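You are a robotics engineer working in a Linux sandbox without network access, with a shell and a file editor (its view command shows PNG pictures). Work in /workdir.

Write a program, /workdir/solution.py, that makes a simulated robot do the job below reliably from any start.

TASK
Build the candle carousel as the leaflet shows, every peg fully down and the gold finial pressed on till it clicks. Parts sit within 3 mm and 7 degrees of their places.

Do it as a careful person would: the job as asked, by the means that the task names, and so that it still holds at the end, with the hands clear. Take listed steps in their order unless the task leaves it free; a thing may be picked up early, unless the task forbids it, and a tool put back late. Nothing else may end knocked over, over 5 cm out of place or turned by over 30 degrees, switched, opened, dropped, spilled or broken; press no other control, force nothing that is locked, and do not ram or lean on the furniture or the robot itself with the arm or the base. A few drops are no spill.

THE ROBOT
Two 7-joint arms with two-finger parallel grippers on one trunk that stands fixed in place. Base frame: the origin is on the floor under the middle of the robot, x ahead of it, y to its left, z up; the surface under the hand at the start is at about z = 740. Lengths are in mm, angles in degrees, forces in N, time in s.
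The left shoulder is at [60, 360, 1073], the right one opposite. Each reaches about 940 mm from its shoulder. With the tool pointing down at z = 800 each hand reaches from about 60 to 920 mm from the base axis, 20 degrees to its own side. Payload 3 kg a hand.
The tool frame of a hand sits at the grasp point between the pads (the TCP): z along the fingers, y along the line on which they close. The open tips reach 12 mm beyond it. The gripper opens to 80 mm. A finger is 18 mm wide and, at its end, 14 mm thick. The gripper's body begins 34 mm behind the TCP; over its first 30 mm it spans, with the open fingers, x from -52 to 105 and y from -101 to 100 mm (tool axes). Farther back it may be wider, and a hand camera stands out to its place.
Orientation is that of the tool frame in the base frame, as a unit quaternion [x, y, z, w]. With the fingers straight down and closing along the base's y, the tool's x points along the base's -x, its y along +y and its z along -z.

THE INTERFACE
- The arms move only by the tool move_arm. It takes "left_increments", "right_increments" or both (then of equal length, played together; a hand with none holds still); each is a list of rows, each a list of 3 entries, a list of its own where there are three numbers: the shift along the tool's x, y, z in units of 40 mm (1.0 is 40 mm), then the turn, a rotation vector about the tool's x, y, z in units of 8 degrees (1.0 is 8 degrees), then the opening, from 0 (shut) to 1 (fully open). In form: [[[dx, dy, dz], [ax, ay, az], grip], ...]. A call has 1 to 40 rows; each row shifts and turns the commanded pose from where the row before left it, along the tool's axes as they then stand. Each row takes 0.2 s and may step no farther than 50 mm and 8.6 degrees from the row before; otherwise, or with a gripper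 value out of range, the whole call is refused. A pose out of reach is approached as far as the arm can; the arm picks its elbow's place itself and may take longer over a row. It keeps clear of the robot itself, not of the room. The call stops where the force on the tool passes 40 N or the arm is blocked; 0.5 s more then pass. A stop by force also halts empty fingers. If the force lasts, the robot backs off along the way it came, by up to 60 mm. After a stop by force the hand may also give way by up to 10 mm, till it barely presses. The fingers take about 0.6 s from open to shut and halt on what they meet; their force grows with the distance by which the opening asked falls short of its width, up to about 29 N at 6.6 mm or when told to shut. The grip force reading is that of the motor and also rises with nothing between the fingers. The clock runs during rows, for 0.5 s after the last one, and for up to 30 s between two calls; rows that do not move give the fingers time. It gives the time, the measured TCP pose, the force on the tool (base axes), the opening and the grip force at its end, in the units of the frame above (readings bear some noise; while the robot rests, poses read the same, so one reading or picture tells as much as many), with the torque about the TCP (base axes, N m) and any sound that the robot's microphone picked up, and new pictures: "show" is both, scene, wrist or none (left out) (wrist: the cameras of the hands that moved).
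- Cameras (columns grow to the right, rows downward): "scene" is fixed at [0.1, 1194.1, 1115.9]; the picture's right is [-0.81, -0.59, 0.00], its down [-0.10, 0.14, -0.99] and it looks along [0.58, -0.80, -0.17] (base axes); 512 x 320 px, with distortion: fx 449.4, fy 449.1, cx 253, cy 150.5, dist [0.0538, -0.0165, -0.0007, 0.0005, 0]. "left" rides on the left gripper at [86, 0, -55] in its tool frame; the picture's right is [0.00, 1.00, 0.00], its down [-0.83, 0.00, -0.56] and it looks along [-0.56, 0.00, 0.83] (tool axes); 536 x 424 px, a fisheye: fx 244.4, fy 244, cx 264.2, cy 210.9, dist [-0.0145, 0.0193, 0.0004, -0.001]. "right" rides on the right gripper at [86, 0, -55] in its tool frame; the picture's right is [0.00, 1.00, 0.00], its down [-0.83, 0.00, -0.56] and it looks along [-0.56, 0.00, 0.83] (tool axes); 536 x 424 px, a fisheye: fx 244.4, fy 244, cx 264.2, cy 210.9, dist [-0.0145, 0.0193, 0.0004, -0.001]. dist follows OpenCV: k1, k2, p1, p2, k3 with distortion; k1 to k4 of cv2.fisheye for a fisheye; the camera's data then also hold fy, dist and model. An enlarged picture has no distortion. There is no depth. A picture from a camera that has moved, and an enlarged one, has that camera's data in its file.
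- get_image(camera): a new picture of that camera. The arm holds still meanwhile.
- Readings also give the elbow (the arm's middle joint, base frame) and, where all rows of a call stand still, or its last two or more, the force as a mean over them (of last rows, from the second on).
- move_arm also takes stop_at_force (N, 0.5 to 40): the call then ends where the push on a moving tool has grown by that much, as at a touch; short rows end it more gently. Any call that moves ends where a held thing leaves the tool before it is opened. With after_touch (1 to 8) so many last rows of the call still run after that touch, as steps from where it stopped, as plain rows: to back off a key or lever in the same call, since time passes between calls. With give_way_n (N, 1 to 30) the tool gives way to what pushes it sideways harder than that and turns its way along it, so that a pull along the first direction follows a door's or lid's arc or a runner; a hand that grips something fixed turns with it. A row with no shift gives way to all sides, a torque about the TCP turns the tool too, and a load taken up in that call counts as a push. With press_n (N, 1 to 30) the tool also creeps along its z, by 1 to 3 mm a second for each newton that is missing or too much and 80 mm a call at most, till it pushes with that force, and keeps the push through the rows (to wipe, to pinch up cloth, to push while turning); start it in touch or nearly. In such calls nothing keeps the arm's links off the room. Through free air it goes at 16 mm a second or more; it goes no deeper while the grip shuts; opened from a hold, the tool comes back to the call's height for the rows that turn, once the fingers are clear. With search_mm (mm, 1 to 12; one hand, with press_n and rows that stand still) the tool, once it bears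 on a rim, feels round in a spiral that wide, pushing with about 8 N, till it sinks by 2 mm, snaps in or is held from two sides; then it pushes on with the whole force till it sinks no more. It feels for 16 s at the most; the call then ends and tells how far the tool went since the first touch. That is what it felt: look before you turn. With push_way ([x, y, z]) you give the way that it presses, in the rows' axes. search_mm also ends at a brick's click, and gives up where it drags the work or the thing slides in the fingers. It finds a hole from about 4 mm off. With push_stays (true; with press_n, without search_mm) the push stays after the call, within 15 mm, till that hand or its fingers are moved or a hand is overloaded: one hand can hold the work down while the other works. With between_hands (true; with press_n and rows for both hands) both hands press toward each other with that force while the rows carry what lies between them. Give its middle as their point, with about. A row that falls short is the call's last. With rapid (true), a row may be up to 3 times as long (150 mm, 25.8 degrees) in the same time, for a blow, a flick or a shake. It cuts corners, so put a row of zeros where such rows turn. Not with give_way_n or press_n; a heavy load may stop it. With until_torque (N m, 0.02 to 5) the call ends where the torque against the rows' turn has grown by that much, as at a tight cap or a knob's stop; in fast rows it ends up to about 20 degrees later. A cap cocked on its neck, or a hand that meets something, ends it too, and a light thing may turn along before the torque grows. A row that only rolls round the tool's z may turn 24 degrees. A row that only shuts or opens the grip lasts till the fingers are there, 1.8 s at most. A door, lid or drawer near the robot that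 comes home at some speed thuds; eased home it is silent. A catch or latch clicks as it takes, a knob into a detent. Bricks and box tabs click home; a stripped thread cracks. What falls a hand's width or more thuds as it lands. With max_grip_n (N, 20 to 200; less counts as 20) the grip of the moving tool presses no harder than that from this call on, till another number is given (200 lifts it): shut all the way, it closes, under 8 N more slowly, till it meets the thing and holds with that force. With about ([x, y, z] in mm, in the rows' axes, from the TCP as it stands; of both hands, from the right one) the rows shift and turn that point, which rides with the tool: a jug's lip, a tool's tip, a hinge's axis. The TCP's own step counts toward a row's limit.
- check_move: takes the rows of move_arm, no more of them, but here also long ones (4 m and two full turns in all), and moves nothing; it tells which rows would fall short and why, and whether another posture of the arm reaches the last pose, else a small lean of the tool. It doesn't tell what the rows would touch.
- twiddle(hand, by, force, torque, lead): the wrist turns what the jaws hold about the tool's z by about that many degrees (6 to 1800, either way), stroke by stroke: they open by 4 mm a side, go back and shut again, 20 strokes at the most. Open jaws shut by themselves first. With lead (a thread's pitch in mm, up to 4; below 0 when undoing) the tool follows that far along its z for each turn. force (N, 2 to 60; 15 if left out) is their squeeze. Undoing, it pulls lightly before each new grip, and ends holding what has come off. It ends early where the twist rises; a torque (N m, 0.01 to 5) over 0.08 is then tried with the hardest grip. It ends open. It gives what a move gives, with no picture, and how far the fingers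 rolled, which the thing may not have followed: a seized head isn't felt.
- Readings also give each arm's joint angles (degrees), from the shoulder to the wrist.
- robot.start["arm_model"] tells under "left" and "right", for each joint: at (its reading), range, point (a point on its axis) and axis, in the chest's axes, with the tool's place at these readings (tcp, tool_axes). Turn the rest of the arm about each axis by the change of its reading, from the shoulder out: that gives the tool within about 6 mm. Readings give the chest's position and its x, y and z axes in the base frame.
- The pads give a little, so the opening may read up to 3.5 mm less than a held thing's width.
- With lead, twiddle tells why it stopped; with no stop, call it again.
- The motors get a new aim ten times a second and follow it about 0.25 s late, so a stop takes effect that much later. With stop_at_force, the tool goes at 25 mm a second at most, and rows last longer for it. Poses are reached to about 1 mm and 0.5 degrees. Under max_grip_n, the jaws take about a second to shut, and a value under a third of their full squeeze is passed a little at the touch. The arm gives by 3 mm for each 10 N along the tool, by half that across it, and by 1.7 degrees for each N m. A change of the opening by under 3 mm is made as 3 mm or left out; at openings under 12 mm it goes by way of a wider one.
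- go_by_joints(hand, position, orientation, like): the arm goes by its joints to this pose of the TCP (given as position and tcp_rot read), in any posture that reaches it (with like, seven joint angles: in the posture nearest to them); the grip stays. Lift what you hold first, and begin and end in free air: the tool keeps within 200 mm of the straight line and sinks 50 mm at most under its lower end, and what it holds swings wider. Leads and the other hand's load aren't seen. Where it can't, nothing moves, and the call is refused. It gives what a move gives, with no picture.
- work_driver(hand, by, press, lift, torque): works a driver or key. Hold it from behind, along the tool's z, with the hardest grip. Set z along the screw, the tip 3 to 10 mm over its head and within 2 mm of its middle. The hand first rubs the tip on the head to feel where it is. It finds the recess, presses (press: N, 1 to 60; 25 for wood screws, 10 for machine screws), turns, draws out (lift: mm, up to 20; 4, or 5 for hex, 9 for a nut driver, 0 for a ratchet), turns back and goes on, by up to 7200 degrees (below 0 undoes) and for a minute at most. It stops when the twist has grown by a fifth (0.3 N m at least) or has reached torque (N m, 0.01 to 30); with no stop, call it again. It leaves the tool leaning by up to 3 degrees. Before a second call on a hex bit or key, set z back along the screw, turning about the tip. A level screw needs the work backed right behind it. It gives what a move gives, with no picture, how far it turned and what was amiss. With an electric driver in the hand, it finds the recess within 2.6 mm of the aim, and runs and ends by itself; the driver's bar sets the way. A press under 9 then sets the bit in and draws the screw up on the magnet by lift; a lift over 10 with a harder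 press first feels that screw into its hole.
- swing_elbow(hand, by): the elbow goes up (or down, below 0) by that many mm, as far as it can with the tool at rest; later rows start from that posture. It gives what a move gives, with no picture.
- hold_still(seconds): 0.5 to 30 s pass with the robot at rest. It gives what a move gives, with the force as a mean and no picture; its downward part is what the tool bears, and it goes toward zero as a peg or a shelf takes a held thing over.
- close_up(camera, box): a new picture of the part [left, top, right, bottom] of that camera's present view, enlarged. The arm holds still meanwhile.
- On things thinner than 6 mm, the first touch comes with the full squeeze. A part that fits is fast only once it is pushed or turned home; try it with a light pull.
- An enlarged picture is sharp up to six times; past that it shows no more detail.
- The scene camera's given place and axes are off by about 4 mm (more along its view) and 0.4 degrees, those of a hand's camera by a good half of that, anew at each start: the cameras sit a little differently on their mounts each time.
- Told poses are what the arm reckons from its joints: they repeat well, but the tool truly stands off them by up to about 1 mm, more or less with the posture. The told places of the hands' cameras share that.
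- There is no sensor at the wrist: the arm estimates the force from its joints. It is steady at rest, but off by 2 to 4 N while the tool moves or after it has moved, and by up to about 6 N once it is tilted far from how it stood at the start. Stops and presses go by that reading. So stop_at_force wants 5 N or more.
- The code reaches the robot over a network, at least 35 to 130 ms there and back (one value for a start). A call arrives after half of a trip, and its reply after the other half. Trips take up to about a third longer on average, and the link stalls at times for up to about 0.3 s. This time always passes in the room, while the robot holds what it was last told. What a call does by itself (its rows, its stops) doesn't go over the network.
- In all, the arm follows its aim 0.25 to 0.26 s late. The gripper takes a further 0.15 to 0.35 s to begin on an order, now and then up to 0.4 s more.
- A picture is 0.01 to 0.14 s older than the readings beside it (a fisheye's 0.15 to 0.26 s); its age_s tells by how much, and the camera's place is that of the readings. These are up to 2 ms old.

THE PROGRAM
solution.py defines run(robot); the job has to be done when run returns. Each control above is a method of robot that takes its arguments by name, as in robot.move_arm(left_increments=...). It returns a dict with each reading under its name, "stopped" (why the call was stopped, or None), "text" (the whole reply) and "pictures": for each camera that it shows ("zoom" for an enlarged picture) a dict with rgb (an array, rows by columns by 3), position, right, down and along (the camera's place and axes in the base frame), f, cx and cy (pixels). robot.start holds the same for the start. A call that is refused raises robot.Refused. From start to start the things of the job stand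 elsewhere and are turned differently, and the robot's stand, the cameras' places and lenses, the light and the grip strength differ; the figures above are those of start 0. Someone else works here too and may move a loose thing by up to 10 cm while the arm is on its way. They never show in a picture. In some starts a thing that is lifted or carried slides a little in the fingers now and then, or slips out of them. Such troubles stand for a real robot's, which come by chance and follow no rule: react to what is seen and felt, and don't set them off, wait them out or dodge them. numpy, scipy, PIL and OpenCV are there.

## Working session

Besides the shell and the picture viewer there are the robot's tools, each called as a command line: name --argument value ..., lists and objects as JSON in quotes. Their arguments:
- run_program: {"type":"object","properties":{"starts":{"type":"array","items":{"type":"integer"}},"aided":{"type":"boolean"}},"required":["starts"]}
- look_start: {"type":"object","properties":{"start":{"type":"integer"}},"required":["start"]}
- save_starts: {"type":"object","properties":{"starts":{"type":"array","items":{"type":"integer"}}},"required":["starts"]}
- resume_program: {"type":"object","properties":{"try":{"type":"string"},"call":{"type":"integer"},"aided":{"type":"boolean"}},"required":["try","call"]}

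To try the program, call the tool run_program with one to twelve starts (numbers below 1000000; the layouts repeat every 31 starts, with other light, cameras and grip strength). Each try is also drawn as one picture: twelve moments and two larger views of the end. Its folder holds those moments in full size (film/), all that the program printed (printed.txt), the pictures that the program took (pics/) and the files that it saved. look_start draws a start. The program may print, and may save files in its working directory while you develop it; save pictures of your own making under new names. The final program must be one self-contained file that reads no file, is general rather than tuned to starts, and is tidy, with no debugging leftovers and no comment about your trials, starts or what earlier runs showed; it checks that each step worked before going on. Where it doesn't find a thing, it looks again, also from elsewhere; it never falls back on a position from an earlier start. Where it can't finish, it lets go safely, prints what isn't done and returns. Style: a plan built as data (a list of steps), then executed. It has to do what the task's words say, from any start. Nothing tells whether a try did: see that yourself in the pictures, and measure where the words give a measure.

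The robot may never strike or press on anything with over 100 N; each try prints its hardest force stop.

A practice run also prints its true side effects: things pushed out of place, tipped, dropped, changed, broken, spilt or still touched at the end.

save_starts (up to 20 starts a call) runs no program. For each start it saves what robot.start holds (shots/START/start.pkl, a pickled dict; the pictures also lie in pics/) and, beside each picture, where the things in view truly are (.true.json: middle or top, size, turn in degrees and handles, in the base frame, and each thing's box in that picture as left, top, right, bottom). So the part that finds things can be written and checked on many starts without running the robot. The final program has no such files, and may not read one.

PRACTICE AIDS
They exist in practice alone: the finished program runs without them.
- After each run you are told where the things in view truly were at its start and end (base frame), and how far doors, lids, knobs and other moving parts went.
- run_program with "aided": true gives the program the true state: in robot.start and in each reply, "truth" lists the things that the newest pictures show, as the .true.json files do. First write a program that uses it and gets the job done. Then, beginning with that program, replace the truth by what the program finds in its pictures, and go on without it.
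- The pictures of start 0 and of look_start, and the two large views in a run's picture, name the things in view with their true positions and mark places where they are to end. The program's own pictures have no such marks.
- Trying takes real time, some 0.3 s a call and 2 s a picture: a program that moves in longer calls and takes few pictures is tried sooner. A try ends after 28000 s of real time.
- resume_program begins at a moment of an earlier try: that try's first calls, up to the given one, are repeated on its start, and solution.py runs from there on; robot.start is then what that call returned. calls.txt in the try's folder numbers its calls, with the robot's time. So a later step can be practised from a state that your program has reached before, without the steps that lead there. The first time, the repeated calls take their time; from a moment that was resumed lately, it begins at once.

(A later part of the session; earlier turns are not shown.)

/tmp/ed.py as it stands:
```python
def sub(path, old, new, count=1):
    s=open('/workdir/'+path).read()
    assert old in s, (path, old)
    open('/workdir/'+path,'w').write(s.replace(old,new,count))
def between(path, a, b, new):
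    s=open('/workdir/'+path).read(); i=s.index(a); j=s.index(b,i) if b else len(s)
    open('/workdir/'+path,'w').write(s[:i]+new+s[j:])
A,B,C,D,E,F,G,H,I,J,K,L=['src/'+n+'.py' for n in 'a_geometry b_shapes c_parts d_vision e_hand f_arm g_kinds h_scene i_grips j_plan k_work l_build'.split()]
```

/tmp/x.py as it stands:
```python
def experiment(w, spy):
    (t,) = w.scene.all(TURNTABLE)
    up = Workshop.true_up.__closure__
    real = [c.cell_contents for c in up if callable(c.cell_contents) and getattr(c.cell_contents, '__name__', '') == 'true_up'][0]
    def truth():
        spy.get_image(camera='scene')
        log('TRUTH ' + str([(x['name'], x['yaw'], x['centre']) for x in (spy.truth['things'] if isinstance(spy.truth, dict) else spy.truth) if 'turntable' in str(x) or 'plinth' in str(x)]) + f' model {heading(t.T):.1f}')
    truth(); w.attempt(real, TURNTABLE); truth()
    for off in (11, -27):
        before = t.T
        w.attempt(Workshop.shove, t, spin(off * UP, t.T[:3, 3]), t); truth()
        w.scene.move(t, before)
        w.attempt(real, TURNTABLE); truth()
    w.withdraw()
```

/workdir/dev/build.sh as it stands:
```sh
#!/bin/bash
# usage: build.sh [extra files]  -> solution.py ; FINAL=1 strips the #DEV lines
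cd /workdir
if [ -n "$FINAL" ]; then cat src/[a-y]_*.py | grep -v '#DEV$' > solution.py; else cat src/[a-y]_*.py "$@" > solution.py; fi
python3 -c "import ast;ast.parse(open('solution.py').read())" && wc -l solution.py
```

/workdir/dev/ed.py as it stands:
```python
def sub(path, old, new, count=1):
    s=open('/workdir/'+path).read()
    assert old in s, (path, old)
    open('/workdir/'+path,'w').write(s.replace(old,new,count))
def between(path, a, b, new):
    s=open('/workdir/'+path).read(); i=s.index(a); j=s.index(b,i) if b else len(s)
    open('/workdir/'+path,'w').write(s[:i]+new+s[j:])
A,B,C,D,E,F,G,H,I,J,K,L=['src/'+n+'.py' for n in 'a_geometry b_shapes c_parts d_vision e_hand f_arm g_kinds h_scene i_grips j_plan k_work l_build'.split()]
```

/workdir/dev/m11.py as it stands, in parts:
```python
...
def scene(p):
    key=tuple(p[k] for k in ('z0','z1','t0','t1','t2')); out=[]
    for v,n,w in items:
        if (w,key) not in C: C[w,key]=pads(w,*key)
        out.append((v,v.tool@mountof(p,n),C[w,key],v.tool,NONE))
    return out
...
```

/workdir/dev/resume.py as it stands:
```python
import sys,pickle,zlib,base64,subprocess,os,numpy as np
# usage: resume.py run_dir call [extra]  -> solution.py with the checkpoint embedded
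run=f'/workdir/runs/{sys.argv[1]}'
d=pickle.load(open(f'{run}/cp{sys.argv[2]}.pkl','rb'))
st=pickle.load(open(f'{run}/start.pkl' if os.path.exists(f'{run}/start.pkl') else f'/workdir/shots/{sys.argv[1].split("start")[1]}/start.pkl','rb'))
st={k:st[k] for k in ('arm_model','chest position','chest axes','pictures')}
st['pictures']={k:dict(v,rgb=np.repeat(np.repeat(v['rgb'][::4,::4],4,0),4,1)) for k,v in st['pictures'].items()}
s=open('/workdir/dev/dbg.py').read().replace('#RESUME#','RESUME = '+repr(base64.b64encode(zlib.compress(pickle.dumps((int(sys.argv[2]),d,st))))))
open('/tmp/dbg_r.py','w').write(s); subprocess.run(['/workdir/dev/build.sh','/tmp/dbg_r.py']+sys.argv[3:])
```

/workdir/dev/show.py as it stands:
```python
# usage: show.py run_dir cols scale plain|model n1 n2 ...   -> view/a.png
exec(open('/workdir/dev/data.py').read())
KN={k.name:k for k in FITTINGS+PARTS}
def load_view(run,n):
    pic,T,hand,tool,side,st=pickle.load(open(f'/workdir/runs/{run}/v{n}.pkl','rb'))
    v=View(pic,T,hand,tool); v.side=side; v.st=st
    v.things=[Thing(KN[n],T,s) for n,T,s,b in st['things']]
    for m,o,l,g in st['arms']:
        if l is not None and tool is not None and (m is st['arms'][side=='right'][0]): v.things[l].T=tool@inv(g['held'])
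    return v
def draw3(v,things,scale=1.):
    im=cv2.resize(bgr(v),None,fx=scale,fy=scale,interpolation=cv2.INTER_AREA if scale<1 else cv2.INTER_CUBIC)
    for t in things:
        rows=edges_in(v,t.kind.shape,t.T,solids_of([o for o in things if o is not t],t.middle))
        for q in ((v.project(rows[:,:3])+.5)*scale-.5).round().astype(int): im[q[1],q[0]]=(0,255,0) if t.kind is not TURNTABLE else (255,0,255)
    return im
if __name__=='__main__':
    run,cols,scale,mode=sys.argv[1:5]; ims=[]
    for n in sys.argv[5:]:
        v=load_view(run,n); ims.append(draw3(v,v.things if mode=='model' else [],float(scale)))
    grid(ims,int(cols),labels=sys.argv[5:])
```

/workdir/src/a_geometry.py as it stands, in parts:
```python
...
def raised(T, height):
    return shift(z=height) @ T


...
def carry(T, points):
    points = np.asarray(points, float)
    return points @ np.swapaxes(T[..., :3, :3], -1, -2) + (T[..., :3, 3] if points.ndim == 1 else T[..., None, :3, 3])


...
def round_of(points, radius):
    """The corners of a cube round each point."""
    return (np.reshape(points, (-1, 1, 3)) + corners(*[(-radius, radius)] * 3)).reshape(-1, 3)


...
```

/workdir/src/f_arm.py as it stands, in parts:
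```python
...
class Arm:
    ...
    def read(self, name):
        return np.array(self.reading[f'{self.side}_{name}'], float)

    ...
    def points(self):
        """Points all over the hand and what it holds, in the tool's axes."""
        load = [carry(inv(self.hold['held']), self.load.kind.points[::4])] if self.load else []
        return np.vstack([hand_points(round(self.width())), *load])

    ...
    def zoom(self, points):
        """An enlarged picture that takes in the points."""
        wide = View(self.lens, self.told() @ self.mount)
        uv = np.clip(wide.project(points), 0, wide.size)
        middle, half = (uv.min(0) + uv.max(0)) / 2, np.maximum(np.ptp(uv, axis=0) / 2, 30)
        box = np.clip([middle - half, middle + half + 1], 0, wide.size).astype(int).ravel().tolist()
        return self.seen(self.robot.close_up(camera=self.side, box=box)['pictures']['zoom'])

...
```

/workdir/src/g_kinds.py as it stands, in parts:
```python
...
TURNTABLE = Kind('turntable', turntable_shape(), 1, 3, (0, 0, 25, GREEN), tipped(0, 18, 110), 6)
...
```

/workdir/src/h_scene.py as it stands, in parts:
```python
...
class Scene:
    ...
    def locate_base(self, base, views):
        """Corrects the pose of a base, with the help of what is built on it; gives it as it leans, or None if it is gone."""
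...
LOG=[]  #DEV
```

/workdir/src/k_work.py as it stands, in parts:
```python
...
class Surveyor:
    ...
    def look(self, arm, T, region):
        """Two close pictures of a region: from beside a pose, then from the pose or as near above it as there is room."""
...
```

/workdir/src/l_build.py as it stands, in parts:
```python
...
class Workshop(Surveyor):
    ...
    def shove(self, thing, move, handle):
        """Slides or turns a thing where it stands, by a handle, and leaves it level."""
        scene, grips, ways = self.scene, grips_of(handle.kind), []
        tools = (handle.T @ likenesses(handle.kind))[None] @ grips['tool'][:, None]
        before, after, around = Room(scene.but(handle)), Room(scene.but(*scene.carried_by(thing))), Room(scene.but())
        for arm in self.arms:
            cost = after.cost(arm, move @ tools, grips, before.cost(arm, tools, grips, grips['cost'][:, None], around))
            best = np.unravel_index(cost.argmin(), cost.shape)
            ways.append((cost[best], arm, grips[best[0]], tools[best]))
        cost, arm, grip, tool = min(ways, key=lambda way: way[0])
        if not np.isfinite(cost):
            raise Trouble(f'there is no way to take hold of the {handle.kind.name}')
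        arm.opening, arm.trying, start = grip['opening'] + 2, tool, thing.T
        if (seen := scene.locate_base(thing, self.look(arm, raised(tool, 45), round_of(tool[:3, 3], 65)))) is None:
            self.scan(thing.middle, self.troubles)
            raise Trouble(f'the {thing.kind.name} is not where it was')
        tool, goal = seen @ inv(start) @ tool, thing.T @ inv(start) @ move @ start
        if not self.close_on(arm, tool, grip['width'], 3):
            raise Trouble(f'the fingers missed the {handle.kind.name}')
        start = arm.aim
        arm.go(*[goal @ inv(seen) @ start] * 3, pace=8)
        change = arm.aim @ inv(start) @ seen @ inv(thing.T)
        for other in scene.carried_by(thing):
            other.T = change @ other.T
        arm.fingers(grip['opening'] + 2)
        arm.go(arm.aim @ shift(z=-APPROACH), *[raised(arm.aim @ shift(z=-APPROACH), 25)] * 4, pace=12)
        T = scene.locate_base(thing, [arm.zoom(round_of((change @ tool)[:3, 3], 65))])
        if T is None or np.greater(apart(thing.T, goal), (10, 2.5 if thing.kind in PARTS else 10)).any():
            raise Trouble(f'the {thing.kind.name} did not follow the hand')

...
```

```bash
cd /workdir; grep -v "^[23] " runs/044_start211/log.txt | cut -c1-220
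```

```text
1 CP 329 survey   real 2 MB (116, 116)
1 TRUTH [('carousel plinth', -135.0, [632.0, 76.0, 756.0]), ('carousel turntable', -15.0, [632.0, 76.0, 818.0])] model -165.6
1     base plinth 0.55 [ 0.4  1.  -0.6] [ 0.1 -0.1 -0. ]
1     sweep turntable 0.00 [56.9 55.8 17.5] [0. 0. 0.]
1     base turntable 0.43 [ 0.  -0.1  0.3] [-0.  -0.2  0.2]
1     heading lean 0.2 turntable 0.24 [0. 0. 0.] [0. 0. 0.]
1 TRUTH [('carousel plinth', -135.0, [632.0, 76.0, 756.0]), ('carousel turntable', -15.0, [632.0, 76.0, 818.0])] model -165.4
1 CP 336 shove ['turntable', 'turntable']  real 18 MB (208, 147)
1     sweep turntable 0.00 [21.3 21.3  4.3] [0. 0. 0.]
1     base turntable 0.21 [-0.   0.5 -0. ] [-0.  -0.  -0.2]
1     sweep turntable 0.00 [14.8 14.8  3.6] [0. 0. 0.]
1     base turntable 0.16 [ 0.   0.4 -0. ] [-0.3 -0.1 -0.1]
1     TROUBLE the turntable did not follow the hand 0.00 [0. 0. 0.] [0. 0. 0.]
1 TRUTH [('carousel plinth', -135.0, [632.0, 76.0, 756.0]), ('carousel turntable', -5.0, [632.0, 76.0, 818.0])] model -154.7
1     base plinth 0.40 [0.  0.2 0.5] [ 0.2  0.1 -0.1]
1     sweep turntable 0.00 [58.5 58.5 17.6] [0. 0. 0.]
1     base turntable 0.42 [0.  0.9 0.1] [ 0.2 -0.1 10.7]
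1     heading lean 0.2 turntable -10.51 [0. 0. 0.] [0. 0. 0.]
1 CP 357 shove ['turntable', 'turntable']  real 86 MB (337, 118)
1     sweep turntable 0.00 [17.3 17.3  3.3] [0. 0. 0.]
1     base turntable 0.19 [-0.3 -0.8 -0.1] [ 0.2 -0.  -0.1]
1     sweep turntable 0.00 [13. 13.  4.] [0. 0. 0.]
1     base turntable 0.13 [-0.2 -0.3 -0.1] [ 0.2 -0.4 -0.3]
1     TROUBLE the turntable did not follow the hand 0.00 [0. 0. 0.] [0. 0. 0.]
1 TRUTH [('carousel plinth', -135.0, [632.0, 76.0, 756.0]), ('carousel turntable', -15.0, [632.0, 76.0, 818.0])] model -165.3
1 CP 371 shove ['turntable', 'turntable']  real 142 MB (337, 126)
1     sweep turntable 0.00 [18.8 18.8  4.3] [0. 0. 0.]
1     base turntable 0.16 [-0.1  0.2 -0.2] [0.2 0.  0.4]
1 CP 376 scan   real 159 MB (337, 249)
1     correct plinth 0.54 [633.1  75.9 739.3] [  0.   -0.  -45.3]
1     TROUBLE the turntable is not where it was 0.00 [0. 0. 0.] [0. 0. 0.]
1 TRUTH [('carousel plinth', -135.0, [632.0, 76.0, 756.0]), ('carousel turntable', -15.0, [632.0, 76.0, 818.0])] model -165.4
1     base plinth 0.50 [-0.   0.5  0.2] [0.2 0.  0.1]
1     sweep turntable 0.00 [56.7 56.7 16. ] [0. 0. 0.]
1     base turntable 0.41 [-0.  -0.1 -0.1] [0.1 0.  0.1]
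1     heading lean 0.1 turntable -0.00 [0. 0. 0.] [0. 0. 0.]
1 TRUTH [('carousel plinth', -135.0, [632.0, 76.0, 756.0]), ('carousel turntable', -15.0, [632.0, 76.0, 818.0])] model -165.2
```

```bash
cd /workdir && ls runs/044_start211/v*.pkl | tr '\n' ' '; python dev/show.py 044_start211 3 0.6 model $(ls runs/044_start211/v*.pkl | sed 's/.*\/v//; s/.pkl//' | sort -n | sed -n 2,7p)
```

```text
runs/044_start211/v333.pkl runs/044_start211/v335.pkl runs/044_start211/v341.pkl runs/044_start211/v343.pkl runs/044_start211/v351.pkl runs/044_start211/v355.pkl runs/044_start211/v357.pkl runs/044_start211/v360.pkl runs/044_start211/v362.pkl runs/044_start211/v370.pkl runs/044_start211/v374.pkl runs/044_start211/v376.pkl runs/044_start211/v385s.pkl runs/044_start211/v392s.pkl runs/044_start211/v398.pkl runs/044_start211/v400.pkl 
```

View /workdir/view/a.png

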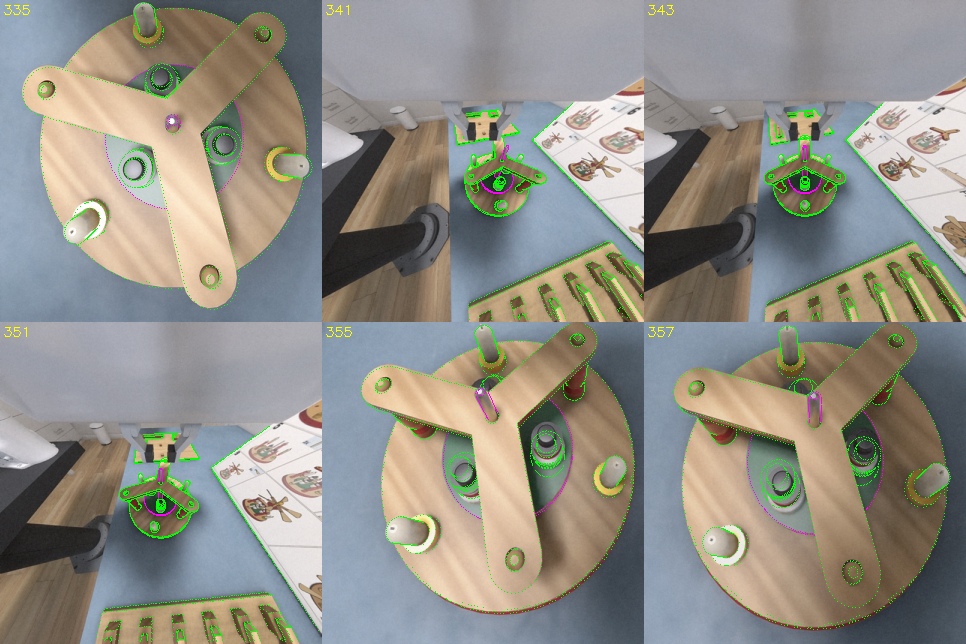

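```bash
cd /workdir && cat > /tmp/e.py <<'EOF'
exec(open('/workdir/dev/ed.py').read())
sub(L, """        arm.opening, arm.trying, start = grip['opening'] + 2, tool, thing.T
        if (seen := scene.locate_base(thing, self.look(arm, raised(tool, 45), round_of(tool[:3, 3], 65)))) is None:
""", """        arm.opening, arm.trying, start = grip['opening'] + 2, tool, thing.T
        spots, margin = (thing.points[::20], 10) if thing.kind is TURNTABLE else (tool[:3, 3], 65)
        if (seen := scene.locate_base(thing, self.look(arm, raised(tool, 45), round_of(spots, margin)))) is None:
""")
sub(L, "[arm.zoom(round_of((change @ tool)[:3, 3], 65))]", "[arm.zoom(round_of(carry(change, spots), margin))]")
EOF
python /tmp/e.py; python dev/resume.py 033_start211 328 /tmp/x.py
```

```text
2484 solution.py
```

resume_program --try "033_start211" --call 328 --aided true

```text
start 211: the program ran to its end; ended at 715 s after 85 calls; force stops 0; side effects: none; picture: runs/045_start211/film.png
truly, at the start (base frame, mm): carousel plinth middle [652.0, 85.0, 756.0], turned -136.0 degrees; carousel turntable middle [854.0, 429.0, 810.0], turned 126.0 degrees; carousel snowman middle [549.0, 385.0, 778.0], turned -28.0 degrees; carousel snowman middle [601.0, 358.0, 778.0], turned -155.0 degrees; carousel snowman middle [640.0, 439.0, 778.0], turned 0.0 degrees; carousel pillar middle [561.0, 484.0, 801.0], turned -89.0 degrees; carousel pillar middle [616.0, 485.0, 801.0], turned -89.0 degrees; carousel pillar middle [671.0, 486.0, 801.0], turned -89.0 degrees; carousel canopy middle [700.0, 344.0, 760.0], turned -89.0 degrees; vane hub middle [788.0, -293.0, 764.0], turned -48.0 degrees; carousel vane middle [542.0, -179.0, 763.0], turned -92.0 degrees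; carousel vane middle [592.0, -181.0, 763.0], turned -92.0 degrees; carousel vane middle [642.0, -182.0, 763.0], turned -92.0 degrees; carousel vane middle [692.0, -183.0, 763.0], turned -92.0 degrees; carousel vane middle [742.0, -185.0, 763.0], turned -92.0 degrees; carousel vane middle [792.0, -186.0, 763.0], turned -92.0 degrees
truly, at the end (base frame, mm): carousel plinth middle [632.0, 76.0, 756.0], turned -135.0 degrees; carousel turntable middle [633.0, 76.0, 818.0], turned -15.0 degrees; carousel snowman middle [612.0, 97.0, 793.0], turned -114.0 degrees; carousel snowman middle [662.0, 83.0, 793.0], turned -162.0 degrees; carousel snowman middle [625.0, 47.0, 793.0], turned -21.0 degrees; carousel pillar middle [567.0, 58.0, 800.0], turned 144.0 degrees; carousel pillar middle [650.0, 141.0, 800.0], turned -118.0 degrees; carousel pillar middle [681.0, 27.0, 800.0], turned -144.0 degrees; carousel canopy middle [645.0, 63.0, 844.0], turned -135.0 degrees; vane hub middle [788.0, -293.0, 764.0], turned -48.0 degrees; carousel vane middle [542.0, -179.0, 763.0], turned -92.0 degrees; carousel vane middle [592.0, -181.0, 763.0], turned -92.0 degrees; carousel vane middle [642.0, -182.0, 763.0], turned -92.0 degrees; carousel vane middle [692.0, -183.0, 763.0], turned -92.0 degrees; carousel vane middle [742.0, -185.0, 763.0], turned -92.0 degrees; carousel vane middle [791.0, -186.0, 763.0], turned -92.0 degrees
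built 11 real 327 MB 366
```

```bash
cd /workdir; grep -v "^[23] " runs/045_start211/log.txt | cut -c1-220
```

```text
1 CP 329 survey   real 2 MB (116, 116)
1 TRUTH [('carousel plinth', -135.0, [632.0, 76.0, 756.0]), ('carousel turntable', -15.0, [632.0, 76.0, 818.0])] model -165.6
1     base plinth 0.55 [ 0.4  0.9 -0.5] [ 0.1 -0.1  0. ]
1     sweep turntable 0.00 [57.9 57.3 18.2] [0. 0. 0.]
1     base turntable 0.45 [ 0.  -0.1  0.2] [-0.  -0.2  0.2]
1     heading lean 0.2 turntable 0.22 [0. 0. 0.] [0. 0. 0.]
1 TRUTH [('carousel plinth', -135.0, [632.0, 76.0, 756.0]), ('carousel turntable', -15.0, [632.0, 76.0, 818.0])] model -165.4
1 CP 336 shove ['turntable', 'turntable']  real 24 MB (208, 147)
1     sweep turntable 0.00 [61.6 61.1 15.1] [0. 0. 0.]
1     base turntable 0.46 [-0.5  0.8  0.6] [ 0.2  0.  -0.2]
1     sweep turntable 0.00 [58.8 58.8 17.1] [0. 0. 0.]
1     base turntable 0.45 [-0.1  0.3 -0.2] [-0.   0.1 -0.2]
1 TRUTH [('carousel plinth', -135.0, [632.0, 76.0, 756.0]), ('carousel turntable', -5.0, [632.0, 76.0, 818.0])] model -154.8
1     base plinth 0.40 [ 0.7 -0.9  0. ] [ 0.1 -0.  -0. ]
1     sweep turntable 0.00 [56.9 56.9 18.7] [0. 0. 0.]
1     base turntable 0.43 [-0.5  1.2  0.1] [-0.1 -0.2 10.8]
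1     heading lean 0.2 turntable -10.57 [0. 0. 0.] [0. 0. 0.]
1 CP 359 shove ['turntable', 'turntable']  real 116 MB (337, 173)
1     sweep turntable 0.00 [64.7 64.5 18.4] [0. 0. 0.]
1     base turntable 0.52 [-0.5  1.   0.4] [ 0.1  0.1 -0.1]
1     sweep turntable 0.00 [50.  50.  14.7] [0. 0. 0.]
1     base turntable 0.41 [-0.2  0.  -0.1] [0.1 0.1 0.2]
1 TRUTH [('carousel plinth', -135.0, [632.0, 76.0, 756.0]), ('carousel turntable', -15.0, [632.0, 76.0, 818.0])] model -165.2
1 CP 375 shove ['turntable', 'turntable']  real 183 MB (337, 126)
1     sweep turntable 0.00 [57.4 56.4 14. ] [0. 0. 0.]
1     base turntable 0.43 [-0.   0.   0.1] [0.1 0.1 0.1]
1     sweep turntable 0.00 [53. 53. 12.] [0. 0. 0.]
1     base turntable 0.39 [ 0.  -0.1 -0. ] [0.1 0.1 0. ]
1 TRUTH [('carousel plinth', -135.0, [632.0, 76.0, 756.0]), ('carousel turntable', -42.0, [632.0, 76.0, 818.0])] model 167.9
1     base plinth 0.38 [ 1.4 -2.2  0. ] [ 0.1  0.  -0.1]
1     sweep turntable 0.00 [52.8 52.5 18.6] [0. 0. 0.]
1     base turntable 0.41 [-0.8  1.2 -0.7] [  0.   -0.2 -26.7]
1     heading lean 0.2 turntable 26.63 [0. 0. 0.] [0. 0. 0.]
1 CP 395 shove ['turntable', 'turntable']  real 248 MB (338, 160)
1     sweep turntable 0.00 [63.4 62.8 14.6] [0. 0. 0.]
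1     base turntable 0.47 [-0.2  0.9  0.8] [ 0.2 -0.1 -0.2]
1     sweep turntable 0.00 [52.2 52.2 15.5] [0. 0. 0.]
1     base turntable 0.42 [ 0.1 -0.2  0. ] [ 0.   0.1 -0.1]
1 TRUTH [('carousel plinth', -135.0, [632.0, 76.0, 756.0]), ('carousel turntable', -15.0, [633.0, 76.0, 818.0])] model -165.5
```

```bash
cd /workdir && FINAL=1 dev/build.sh; awk 'length > 130' solution.py | wc -l; grep -c "LOG\|DEV" solution.py; cp solution.py keep/final2.py; diff keep/final1.py keep/final2.py
```

```text
2352 solution.py
0
0
1898c1898,1899
<         if (seen := scene.locate_base(thing, self.look(arm, raised(tool, 45), round_of(tool[:3, 3], 65)))) is None:
---
>         spots, margin = (thing.points[::20], 10) if thing.kind is TURNTABLE else (tool[:3, 3], 65)
>         if (seen := scene.locate_base(thing, self.look(arm, raised(tool, 45), round_of(spots, margin)))) is None:
1911c1912
<         T = scene.locate_base(thing, [arm.zoom(round_of((change @ tool)[:3, 3], 65))])
---
>         T = scene.locate_base(thing, [arm.zoom(round_of(carry(change, spots), margin))])
2336c2337
<         if step.base is TURNTABLE:
---
>         if step.kind in (SNOWMAN, CANOPY):    # setting these in may turn the turntable
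```

run_program --starts '[341,343,344,346,348,349,350,351,355,356]'

```text
start 341: the program ran to its end; ended at 706 s after 560 calls; force stops 0; side effects: cc pillar0 on the floor; picture: runs/046_start341/film.png
truly, at the start (base frame, mm): carousel plinth middle [740.0, 99.0, 756.0], turned -93.0 degrees; carousel turntable middle [892.0, 527.0, 818.0], turned 158.0 degrees; carousel snowman middle [610.0, 325.0, 778.0], turned 141.0 degrees; carousel snowman middle [587.0, 283.0, 770.0], turned 3.0 degrees; carousel snowman middle [886.0, 341.0, 778.0], turned -94.0 degrees; carousel pillar middle [630.0, 490.0, 801.0], turned -90.0 degrees; carousel pillar middle [685.0, 490.0, 801.0], turned -90.0 degrees; carousel pillar middle [740.0, 490.0, 801.0], turned -90.0 degrees; carousel canopy middle [767.0, 348.0, 760.0], turned -90.0 degrees; vane hub middle [878.0, -264.0, 764.0], turned 133.0 degrees; carousel vane middle [609.0, -180.0, 763.0], turned -82.0 degrees; carousel vane middle [658.0, -173.0, 763.0], turned -82.0 degrees; carousel vane middle [708.0, -166.0, 763.0], turned -82.0 degrees; carousel vane middle [742.0, -350.0, 751.0], turned -23.0 degrees; carousel vane middle [807.0, -152.0, 763.0], turned -82.0 degrees; carousel vane middle [857.0, -145.0, 763.0], turned -82.0 degrees
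truly, at the end (base frame, mm): carousel plinth middle [656.0, 44.0, 756.0], turned -92.0 degrees; carousel turntable middle [656.0, 43.0, 818.0], turned 28.0 degrees; carousel snowman middle [669.0, 17.0, 793.0], turned -170.0 degrees; carousel snowman middle [626.0, 44.0, 793.0], turned -97.0 degrees; carousel snowman middle [672.0, 69.0, 793.0], turned -169.0 degrees; carousel pillar middle [165.0, 366.0, 9.0], turned -135.0 degrees; carousel pillar middle [620.0, -14.0, 800.0], turned -106.0 degrees; carousel pillar middle [724.0, 41.0, 800.0], turned 70.0 degrees; carousel canopy middle [767.0, 348.0, 760.0], turned -90.0 degrees; vane hub middle [878.0, -264.0, 764.0], turned 133.0 degrees; carousel vane middle [609.0, -180.0, 763.0], turned -82.0 degrees; carousel vane middle [658.0, -173.0, 763.0], turned -82.0 degrees; carousel vane middle [708.0, -166.0, 763.0], turned -82.0 degrees; carousel vane middle [742.0, -350.0, 751.0], turned -23.0 degrees; carousel vane middle [807.0, -152.0, 763.0], turned -82.0 degrees; carousel vane middle [857.0, -145.0, 763.0], turned -82.0 degrees
a part slipped out of the left hand.
a pillar was not found.
a pillar was not found.
a pillar was not found.
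1 x pillar could not be set in.
Not done: set in 3 x pillar; set in 3 x candle; set in 1 x canopy; turn the snowmen toward the candles; set in 1 x hub; set in 1 x finial; set in 6 x vane; look the carousel over; turn the vanes as the leaflet shows.

start 343: the program ran to its end; ended at 1178 s after 671 calls; force stops 1, the hardest at 40 N; side effects: none; picture: runs/046_start343/film.png
truly, at the start (base frame, mm): carousel plinth middle [761.0, 141.0, 756.0], turned -179.0 degrees; carousel turntable middle [920.0, 492.0, 807.0], turned -88.0 degrees; carousel snowman middle [587.0, 552.0, 770.0], turned -170.0 degrees; carousel snowman middle [704.0, 402.0, 762.0], turned -100.0 degrees; carousel snowman middle [628.0, 327.0, 778.0], turned 151.0 degrees; carousel pillar middle [630.0, 540.0, 801.0], turned -90.0 degrees; carousel pillar middle [685.0, 540.0, 801.0], turned -90.0 degrees; carousel pillar middle [740.0, 540.0, 801.0], turned -90.0 degrees; carousel canopy middle [767.0, 398.0, 760.0], turned -90.0 degrees; vane hub middle [859.0, -253.0, 764.0], turned -114.0 degrees; carousel vane middle [594.0, -74.0, 763.0], turned -91.0 degrees; carousel vane middle [644.0, -75.0, 763.0], turned -91.0 degrees; carousel vane middle [644.0, -249.0, 758.0], turned -22.0 degrees; carousel vane middle [717.0, -33.0, 750.0], turned -97.0 degrees; carousel vane middle [794.0, -77.0, 763.0], turned -91.0 degrees; carousel vane middle [844.0, -78.0, 763.0], turned -91.0 degrees
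truly, at the end (base frame, mm): carousel plinth middle [640.0, 125.0, 756.0], turned -180.0 degrees; carousel turntable middle [640.0, 125.0, 818.0], turned -179.0 degrees; carousel snowman middle [666.0, 111.0, 793.0], turned 87.0 degrees; carousel snowman middle [614.0, 110.0, 793.0], turned -72.0 degrees; carousel snowman middle [640.0, 155.0, 793.0], turned 169.0 degrees; carousel pillar middle [581.0, 159.0, 800.0], turned -136.0 degrees; carousel pillar middle [641.0, 57.0, 800.0], turned 39.0 degrees; carousel pillar middle [699.0, 160.0, 800.0], turned 29.0 degrees; carousel canopy middle [655.0, 134.0, 844.0], turned -60.0 degrees; vane hub middle [640.0, 125.0, 885.0], turned 1.0 degrees; carousel vane middle [608.0, 66.0, 893.0], turned -119.0 degrees; carousel vane middle [572.0, 124.0, 893.0], turned -179.0 degrees; carousel vane middle [673.0, 185.0, 892.0], turned 61.0 degrees; carousel vane middle [676.0, 67.0, 892.0], turned -59.0 degrees; carousel vane middle [605.0, 184.0, 892.0], turned 121.0 degrees; carousel vane middle [709.0, 127.0, 892.0], turned 1.0 degrees
the left hand did not get hold of the vane.
The carousel is built.

start 344: the program ran to its end; ended at 1105 s after 631 calls; force stops 0; side effects: none; picture: runs/046_start344/film.png
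truly, at the start (base frame, mm): carousel plinth middle [764.0, 139.0, 756.0], turned -85.0 degrees; carousel turntable middle [821.0, 549.0, 818.0], turned -113.0 degrees; carousel snowman middle [589.0, 441.0, 770.0], turned 3.0 degrees; carousel snowman middle [585.0, 572.0, 770.0], turned -47.0 degrees; carousel snowman middle [863.0, 344.0, 778.0], turned -64.0 degrees; carousel pillar middle [630.0, 540.0, 801.0], turned -90.0 degrees; carousel pillar middle [685.0, 540.0, 801.0], turned -90.0 degrees; carousel pillar middle [740.0, 540.0, 801.0], turned -90.0 degrees; carousel canopy middle [767.0, 398.0, 760.0], turned -90.0 degrees; vane hub middle [828.0, -250.0, 764.0], turned 20.0 degrees; carousel vane middle [620.0, -99.0, 763.0], turned -90.0 degrees; carousel vane middle [670.0, -99.0, 763.0], turned -90.0 degrees; carousel vane middle [720.0, -99.0, 763.0], turned -90.0 degrees; carousel vane middle [770.0, -99.0, 763.0], turned -90.0 degrees; carousel vane middle [820.0, -99.0, 763.0], turned -90.0 degrees; carousel vane middle [870.0, -99.0, 763.0], turned -90.0 degrees
truly, at the end (base frame, mm): carousel plinth middle [638.0, 101.0, 756.0], turned -84.0 degrees; carousel turntable middle [638.0, 101.0, 818.0], turned 156.0 degrees; carousel snowman middle [609.0, 98.0, 793.0], turned -51.0 degrees; carousel snowman middle [656.0, 77.0, 793.0], turned -162.0 degrees; carousel snowman middle [650.0, 128.0, 793.0], turned -138.0 degrees; carousel pillar middle [598.0, 156.0, 800.0], turned -90.0 degrees; carousel pillar middle [611.0, 38.0, 800.0], turned 45.0 degrees; carousel pillar middle [706.0, 108.0, 800.0], turned -132.0 degrees; carousel canopy middle [655.0, 102.0, 844.0], turned -84.0 degrees; vane hub middle [638.0, 101.0, 885.0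], turned 96.0 degrees; carousel vane middle [693.0, 141.0, 893.0], turned 36.0 degrees; carousel vane middle [583.0, 61.0, 892.0], turned -144.0 degrees; carousel vane middle [645.0, 33.0, 893.0], turned -84.0 degrees; carousel vane middle [630.0, 169.0, 892.0], turned 96.0 degrees; carousel vane middle [576.0, 129.0, 892.0], turned 156.0 degrees; carousel vane middle [700.0, 73.0, 893.0], turned -24.0 degrees
the fingers missed a finial.
a finial is not where it was.
The carousel is built.

start 346: the program ran to its end; ended at 1205 s after 670 calls; force stops 0; side effects: none; picture: runs/046_start346/film.png
truly, at the start (base frame, mm): carousel plinth middle [641.0, 117.0, 756.0], turned 53.0 degrees; carousel turntable middle [742.0, 530.0, 818.0], turned 171.0 degrees; carousel snowman middle [525.0, 466.0, 778.0], turned -151.0 degrees; carousel snowman middle [512.0, 331.0, 778.0], turned 80.0 degrees; carousel snowman middle [769.0, 432.0, 778.0], turned 176.0 degrees; carousel pillar middle [520.0, 507.0, 801.0], turned -85.0 degrees; carousel pillar middle [575.0, 511.0, 801.0], turned -85.0 degrees; carousel pillar middle [629.0, 516.0, 801.0], turned -85.0 degrees; carousel canopy middle [668.0, 377.0, 760.0], turned -85.0 degrees; vane hub middle [723.0, -328.0, 764.0], turned 3.0 degrees; carousel vane middle [496.0, -183.0, 754.0], turned -79.0 degrees; carousel vane middle [554.0, -165.0, 763.0], turned -86.0 degrees; carousel vane middle [604.0, -162.0, 763.0], turned -86.0 degrees; carousel vane middle [654.0, -158.0, 763.0], turned -86.0 degrees; carousel vane middle [703.0, -155.0, 763.0], turned -86.0 degrees; carousel vane middle [801.0, -295.0, 748.0], turned 89.0 degrees
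truly, at the end (base frame, mm): carousel plinth middle [618.0, 101.0, 756.0], turned 50.0 degrees; carousel turntable middle [618.0, 101.0, 818.0], turned 169.0 degrees; carousel snowman middle [624.0, 130.0, 793.0], turned 65.0 degrees; carousel snowman middle [589.0, 91.0, 793.0], turned 45.0 degrees; carousel snowman middle [640.0, 81.0, 793.0], turned 79.0 degrees; carousel pillar middle [566.0, 144.0, 800.0], turned -72.0 degrees; carousel pillar middle [606.0, 33.0, 800.0], turned -176.0 degrees; carousel pillar middle [682.0, 124.0, 800.0], turned -121.0 degrees; carousel canopy middle [634.0, 107.0, 844.0], turned -70.0 degrees; vane hub middle [618.0, 101.0, 885.0], turned -71.0 degrees; carousel vane middle [685.0, 87.0, 892.0], turned -11.0 degrees; carousel vane middle [663.0, 152.0, 892.0], turned 49.0 degrees; carousel vane middle [639.0, 36.0, 893.0], turned -71.0 degrees; carousel vane middle [596.0, 165.0, 892.0], turned 109.0 degrees; carousel vane middle [551.0, 114.0, 893.0], turned 169.0 degrees; carousel vane middle [573.0, 49.0, 893.0], turned -131.0 degrees
the vane has tipped in the fingers.
the vane has shifted in the fingers.
the vane has shifted in the fingers.
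The carousel is built.

start 348: the program ran to its end; ended at 1053 s after 602 calls; force stops 0; side effects: none; picture: runs/046_start348/film.png
truly, at the start (base frame, mm): carousel plinth middle [686.0, -77.0, 756.0], turned -41.0 degrees; carousel turntable middle [847.0, 379.0, 818.0], turned -169.0 degrees; carousel snowman middle [707.0, 377.0, 778.0], turned 144.0 degrees; carousel snowman middle [602.0, 106.0, 770.0], turned 154.0 degrees; carousel snowman middle [678.0, 164.0, 778.0], turned 173.0 degrees; carousel pillar middle [630.0, 340.0, 801.0], turned -90.0 degrees; carousel pillar middle [685.0, 340.0, 801.0], turned -90.0 degrees; carousel pillar middle [740.0, 340.0, 801.0], turned -90.0 degrees; carousel canopy middle [767.0, 198.0, 760.0], turned -90.0 degrees; vane hub middle [867.0, -443.0, 764.0], turned -157.0 degrees; carousel vane middle [603.0, -315.0, 763.0], turned -88.0 degrees; carousel vane middle [653.0, -313.0, 763.0], turned -88.0 degrees; carousel vane middle [703.0, -311.0, 763.0], turned -88.0 degrees; carousel vane middle [656.0, -500.0, 754.0], turned -165.0 degrees; carousel vane middle [803.0, -306.0, 763.0], turned -88.0 degrees; carousel vane middle [853.0, -304.0, 763.0], turned -88.0 degrees
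truly, at the end (base frame, mm): carousel plinth middle [652.0, -47.0, 756.0], turned -40.0 degrees; carousel turntable middle [653.0, -46.0, 818.0], turned 80.0 degrees; carousel snowman middle [642.0, -18.0, 793.0], turned 130.0 degrees; carousel snowman middle [633.0, -69.0, 793.0], turned 101.0 degrees; carousel snowman middle [682.0, -52.0, 793.0], turned -147.0 degrees; carousel pillar middle [675.0, -110.0, 800.0], turned 27.0 degrees; carousel pillar middle [586.0, -34.0, 800.0], turned 64.0 degrees; carousel pillar middle [697.0, 5.0, 800.0], turned -115.0 degrees; carousel canopy middle [658.0, -62.0, 844.0], turned -160.0 degrees; vane hub middle [653.0, -46.0, 885.0], turned -40.0 degrees; carousel vane middle [600.0, -3.0, 893.0], turned 140.0 degrees; carousel vane middle [705.0, -90.0, 892.0], turned -40.0 degrees; carousel vane middle [717.0, -22.0, 891.0], turned 20.0 degrees; carousel vane middle [664.0, 21.0, 892.0], turned 80.0 degrees; carousel vane middle [589.0, -70.0, 894.0], turned -160.0 degrees; carousel vane middle [641.0, -113.0, 893.0], turned -100.0 degrees
The carousel is built.

start 349: the program ran to its end; ended at 1087 s after 604 calls; force stops 0; side effects: none; picture: runs/046_start349/film.png
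truly, at the start (base frame, mm): carousel plinth middle [662.0, 110.0, 756.0], turned -14.0 degrees; carousel turntable middle [806.0, 558.0, 807.0], turned -63.0 degrees; carousel snowman middle [595.0, 448.0, 778.0], turned -18.0 degrees; carousel snowman middle [536.0, 267.0, 770.0], turned 61.0 degrees; carousel snowman middle [535.0, 334.0, 770.0], turned 175.0 degrees; carousel pillar middle [580.0, 490.0, 801.0], turned -90.0 degrees; carousel pillar middle [635.0, 490.0, 801.0], turned -90.0 degrees; carousel pillar middle [690.0, 490.0, 801.0], turned -90.0 degrees; carousel canopy middle [717.0, 348.0, 760.0], turned -90.0 degrees; vane hub middle [818.0, -232.0, 764.0], turned -27.0 degrees; carousel vane middle [553.0, -132.0, 763.0], turned -84.0 degrees; carousel vane middle [603.0, -127.0, 763.0], turned -84.0 degrees; carousel vane middle [652.0, -121.0, 763.0], turned -84.0 degrees; carousel vane middle [702.0, -116.0, 763.0], turned -84.0 degrees; carousel vane middle [752.0, -111.0, 763.0], turned -84.0 degrees; carousel vane middle [802.0, -105.0, 763.0], turned -84.0 degrees
truly, at the end (base frame, mm): carousel plinth middle [623.0, 91.0, 756.0], turned -13.0 degrees; carousel turntable middle [623.0, 91.0, 818.0], turned 109.0 degrees; carousel snowman middle [600.0, 111.0, 793.0], turned -115.0 degrees; carousel snowman middle [617.0, 61.0, 793.0], turned 49.0 degrees; carousel snowman middle [651.0, 100.0, 793.0], turned 97.0 degrees; carousel pillar middle [558.0, 71.0, 800.0], turned 168.0 degrees; carousel pillar middle [638.0, 157.0, 800.0], turned -116.0 degrees; carousel pillar middle [673.0, 45.0, 800.0], turned -70.0 degrees; carousel canopy middle [636.0, 79.0, 844.0], turned -133.0 degrees; vane hub middle [623.0, 91.0, 885.0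], turned -13.0 degrees; carousel vane middle [576.0, 41.0, 893.0], turned -133.0 degrees; carousel vane middle [670.0, 141.0, 892.0], turned 47.0 degrees; carousel vane middle [643.0, 26.0, 892.0], turned -73.0 degrees; carousel vane middle [557.0, 107.0, 893.0], turned 167.0 degrees; carousel vane middle [689.0, 75.0, 892.0], turned -13.0 degrees; carousel vane middle [603.0, 156.0, 893.0], turned 107.0 degrees
the candle has shifted in the fingers.
The carousel is built.

start 350: the program ran to its end; ended at 1110 s after 614 calls; force stops 0; side effects: none; picture: runs/046_start350/film.png
truly, at the start (base frame, mm): carousel plinth middle [599.0, 68.0, 756.0], turned -140.0 degrees; carousel turntable middle [730.0, 415.0, 819.0], turned -90.0 degrees; carousel snowman middle [764.0, 275.0, 778.0], turned 151.0 degrees; carousel snowman middle [542.0, 393.0, 778.0], turned -121.0 degrees; carousel snowman middle [488.0, 462.0, 770.0], turned -102.0 degrees; carousel pillar middle [530.0, 440.0, 801.0], turned -90.0 degrees; carousel pillar middle [585.0, 440.0, 801.0], turned -90.0 degrees; carousel pillar middle [640.0, 440.0, 801.0], turned -90.0 degrees; carousel canopy middle [667.0, 298.0, 760.0], turned -90.0 degrees; vane hub middle [785.0, -277.0, 764.0], turned -175.0 degrees; carousel vane middle [497.0, -217.0, 756.0], turned -76.0 degrees; carousel vane middle [569.0, -157.0, 763.0], turned -94.0 degrees; carousel vane middle [657.0, -191.0, 754.0], turned -86.0 degrees; carousel vane middle [726.0, -371.0, 750.0], turned -53.0 degrees; carousel vane middle [719.0, -167.0, 763.0], turned -94.0 degrees; carousel vane middle [769.0, -171.0, 763.0], turned -94.0 degrees
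truly, at the end (base frame, mm): carousel plinth middle [599.0, 68.0, 756.0], turned -140.0 degrees; carousel turntable middle [599.0, 68.0, 818.0], turned -140.0 degrees; carousel snowman middle [580.0, 91.0, 793.0], turned -166.0 degrees; carousel snowman middle [589.0, 40.0, 793.0], turned -63.0 degrees; carousel snowman middle [629.0, 73.0, 793.0], turned -165.0 degrees; carousel pillar middle [532.0, 56.0, 800.0], turned 144.0 degrees; carousel pillar middle [643.0, 16.0, 800.0], turned -139.0 degrees; carousel pillar middle [623.0, 132.0, 800.0], turned -130.0 degrees; carousel canopy middle [610.0, 55.0, 844.0], turned -140.0 degrees; vane hub middle [600.0, 68.0, 885.0], turned 100.0 degrees; carousel vane middle [548.0, 24.0, 893.0], turned -140.0 degrees; carousel vane middle [664.0, 45.0, 892.0], turned -20.0 degrees; carousel vane middle [652.0, 112.0, 892.0], turned 40.0 degrees; carousel vane middle [588.0, 136.0, 893.0], turned 100.0 degrees; carousel vane middle [536.0, 92.0, 893.0], turned 160.0 degrees; carousel vane middle [612.0, 1.0, 892.0], turned -80.0 degrees
The carousel is built.

start 351: the program ran to its end; ended at 1144 s after 638 calls; force stops 0; side effects: none; picture: runs/046_start351/film.png
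truly, at the start (base frame, mm): carousel plinth middle [632.0, 19.0, 756.0], turned 138.0 degrees; carousel turntable middle [757.0, 457.0, 807.0], turned -178.0 degrees; carousel snowman middle [773.0, 275.0, 778.0], turned 25.0 degrees; carousel snowman middle [562.0, 269.0, 778.0], turned 109.0 degrees; carousel snowman middle [791.0, 227.0, 778.0], turned 93.0 degrees; carousel pillar middle [530.0, 390.0, 801.0], turned -90.0 degrees; carousel pillar middle [585.0, 390.0, 801.0], turned -90.0 degrees; carousel pillar middle [640.0, 390.0, 801.0], turned -90.0 degrees; carousel canopy middle [667.0, 248.0, 760.0], turned -90.0 degrees; vane hub middle [767.0, -391.0, 764.0], turned 116.0 degrees; carousel vane middle [507.0, -261.0, 763.0], turned -81.0 degrees; carousel vane middle [556.0, -254.0, 763.0], turned -81.0 degrees; carousel vane middle [523.0, -453.0, 750.0], turned 166.0 degrees; carousel vane middle [618.0, -190.0, 750.0], turned 90.0 degrees; carousel vane middle [705.0, -231.0, 763.0], turned -81.0 degrees; carousel vane middle [754.0, -224.0, 763.0], turned -81.0 degrees
truly, at the end (base frame, mm): carousel plinth middle [632.0, 19.0, 756.0], turned 138.0 degrees; carousel turntable middle [632.0, 19.0, 818.0], turned 18.0 degrees; carousel snowman middle [641.0, -9.0, 793.0], turned 174.0 degrees; carousel snowman middle [603.0, 26.0, 793.0], turned 0.0 degrees; carousel snowman middle [652.0, 42.0, 793.0], turned 26.0 degrees; carousel pillar middle [586.0, -31.0, 800.0], turned 169.0 degrees; carousel pillar middle [611.0, 84.0, 800.0], turned -91.0 degrees; carousel pillar middle [699.0, 5.0, 800.0], turned -101.0 degrees; carousel canopy middle [649.0, 15.0, 844.0], turned -102.0 degrees; vane hub middle [632.0, 19.0, 885.0], turned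 139.0 degrees; carousel vane middle [684.0, -26.0, 893.0], turned -41.0 degrees; carousel vane middle [645.0, 86.0, 892.0], turned 79.0 degrees; carousel vane middle [619.0, -48.0, 893.0], turned -101.0 degrees; carousel vane middle [581.0, 64.0, 892.0], turned 139.0 degrees; carousel vane middle [697.0, 41.0, 892.0], turned 19.0 degrees; carousel vane middle [568.0, -3.0, 893.0], turned -161.0 degrees
the vane has shifted in the fingers.
The carousel is built.

start 355: the program ran to its end; ended at 1060 s after 603 calls; force stops 0; side effects: none; picture: runs/046_start355/film.png
truly, at the start (base frame, mm): carousel plinth middle [660.0, 92.0, 756.0], turned 122.0 degrees; carousel turntable middle [730.0, 465.0, 819.0], turned -90.0 degrees; carousel snowman middle [557.0, 273.0, 778.0], turned -177.0 degrees; carousel snowman middle [520.0, 540.0, 770.0], turned -163.0 degrees; carousel snowman middle [790.0, 287.0, 778.0], turned -91.0 degrees; carousel pillar middle [530.0, 490.0, 801.0], turned -90.0 degrees; carousel pillar middle [585.0, 490.0, 801.0], turned -90.0 degrees; carousel pillar middle [640.0, 490.0, 801.0], turned -90.0 degrees; carousel canopy middle [667.0, 348.0, 760.0], turned -90.0 degrees; vane hub middle [806.0, -317.0, 763.0], turned 114.0 degrees; carousel vane middle [492.0, -136.0, 750.0], turned -83.0 degrees; carousel vane middle [567.0, -170.0, 763.0], turned -88.0 degrees; carousel vane middle [617.0, -168.0, 763.0], turned -88.0 degrees; carousel vane middle [687.0, -336.0, 750.0], turned -96.0 degrees; carousel vane middle [717.0, -165.0, 763.0], turned -88.0 degrees; carousel vane middle [767.0, -164.0, 763.0], turned -88.0 degrees
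truly, at the end (base frame, mm): carousel plinth middle [638.0, 74.0, 756.0], turned 123.0 degrees; carousel turntable middle [638.0, 74.0, 818.0], turned -116.0 degrees; carousel snowman middle [640.0, 44.0, 793.0], turned 167.0 degrees; carousel snowman middle [611.0, 87.0, 793.0], turned -131.0 degrees; carousel snowman middle [663.0, 91.0, 793.0], turned -172.0 degrees; carousel pillar middle [581.0, 36.0, 800.0], turned 173.0 degrees; carousel pillar middle [634.0, 142.0, 800.0], turned -112.0 degrees; carousel pillar middle [698.0, 43.0, 800.0], turned -121.0 degrees; carousel canopy middle [653.0, 66.0, 844.0], turned -117.0 degrees; vane hub middle [638.0, 74.0, 885.0], turned -117.0 degrees; carousel vane middle [607.0, 13.0, 893.0], turned -117.0 degrees; carousel vane middle [706.0, 78.0, 892.0], turned 3.0 degrees; carousel vane middle [570.0, 70.0, 893.0], turned -177.0 degrees; carousel vane middle [669.0, 135.0, 892.0], turned 63.0 degrees; carousel vane middle [675.0, 17.0, 892.0], turned -57.0 degrees; carousel vane middle [601.0, 131.0, 892.0], turned 123.0 degrees
the finial has shifted in the fingers.
a part slipped out of the right hand.
The carousel is built.

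start 356: the program ran to its end; ended at 1078 s after 584 calls; force stops 0; side effects: none; picture: runs/046_start356/film.png
truly, at the start (base frame, mm): carousel plinth middle [683.0, 49.0, 756.0], turned -172.0 degrees; carousel turntable middle [723.0, 435.0, 818.0], turned -62.0 degrees; carousel snowman middle [538.0, 488.0, 770.0], turned 35.0 degrees; carousel snowman middle [853.0, 288.0, 751.0], turned -81.0 degrees; carousel snowman middle [621.0, 377.0, 778.0], turned -86.0 degrees; carousel pillar middle [506.0, 407.0, 801.0], turned -85.0 degrees; carousel pillar middle [561.0, 412.0, 801.0], turned -85.0 degrees; carousel pillar middle [616.0, 417.0, 801.0], turned -85.0 degrees; carousel canopy middle [655.0, 278.0, 760.0], turned -85.0 degrees; vane hub middle [775.0, -359.0, 764.0], turned 119.0 degrees; carousel vane middle [473.0, -173.0, 749.0], turned -92.0 degrees; carousel vane middle [557.0, -224.0, 763.0], turned -92.0 degrees; carousel vane middle [607.0, -226.0, 763.0], turned -92.0 degrees; carousel vane middle [657.0, -228.0, 763.0], turned -92.0 degrees; carousel vane middle [707.0, -230.0, 763.0], turned -92.0 degrees; carousel vane middle [757.0, -232.0, 763.0], turned -92.0 degrees
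truly, at the end (base frame, mm): carousel plinth middle [658.0, 39.0, 756.0], turned -172.0 degrees; carousel turntable middle [658.0, 39.0, 818.0], turned -50.0 degrees; carousel snowman middle [635.0, 20.0, 793.0], turned 177.0 degrees; carousel snowman middle [686.0, 29.0, 793.0], turned -38.0 degrees; carousel snowman middle [653.0, 68.0, 793.0], turned 38.0 degrees; carousel pillar middle [595.0, 64.0, 800.0], turned -149.0 degrees; carousel pillar middle [668.0, -29.0, 800.0], turned 148.0 degrees; carousel pillar middle [712.0, 81.0, 800.0], turned -104.0 degrees; carousel canopy middle [661.0, 22.0, 844.0], turned -172.0 degrees; vane hub middle [659.0, 39.0, 885.0], turned 69.0 degrees; carousel vane middle [726.0, 50.0, 892.0], turned 9.0 degrees; carousel vane middle [591.0, 28.0, 893.0], turned -171.0 degrees; carousel vane middle [615.0, 92.0, 893.0], turned 129.0 degrees; carousel vane middle [702.0, -14.0, 892.0], turned -51.0 degrees; carousel vane middle [683.0, 103.0, 892.0], turned 69.0 degrees; carousel vane middle [635.0, -25.0, 893.0], turned -111.0 degrees
The carousel is built.
```

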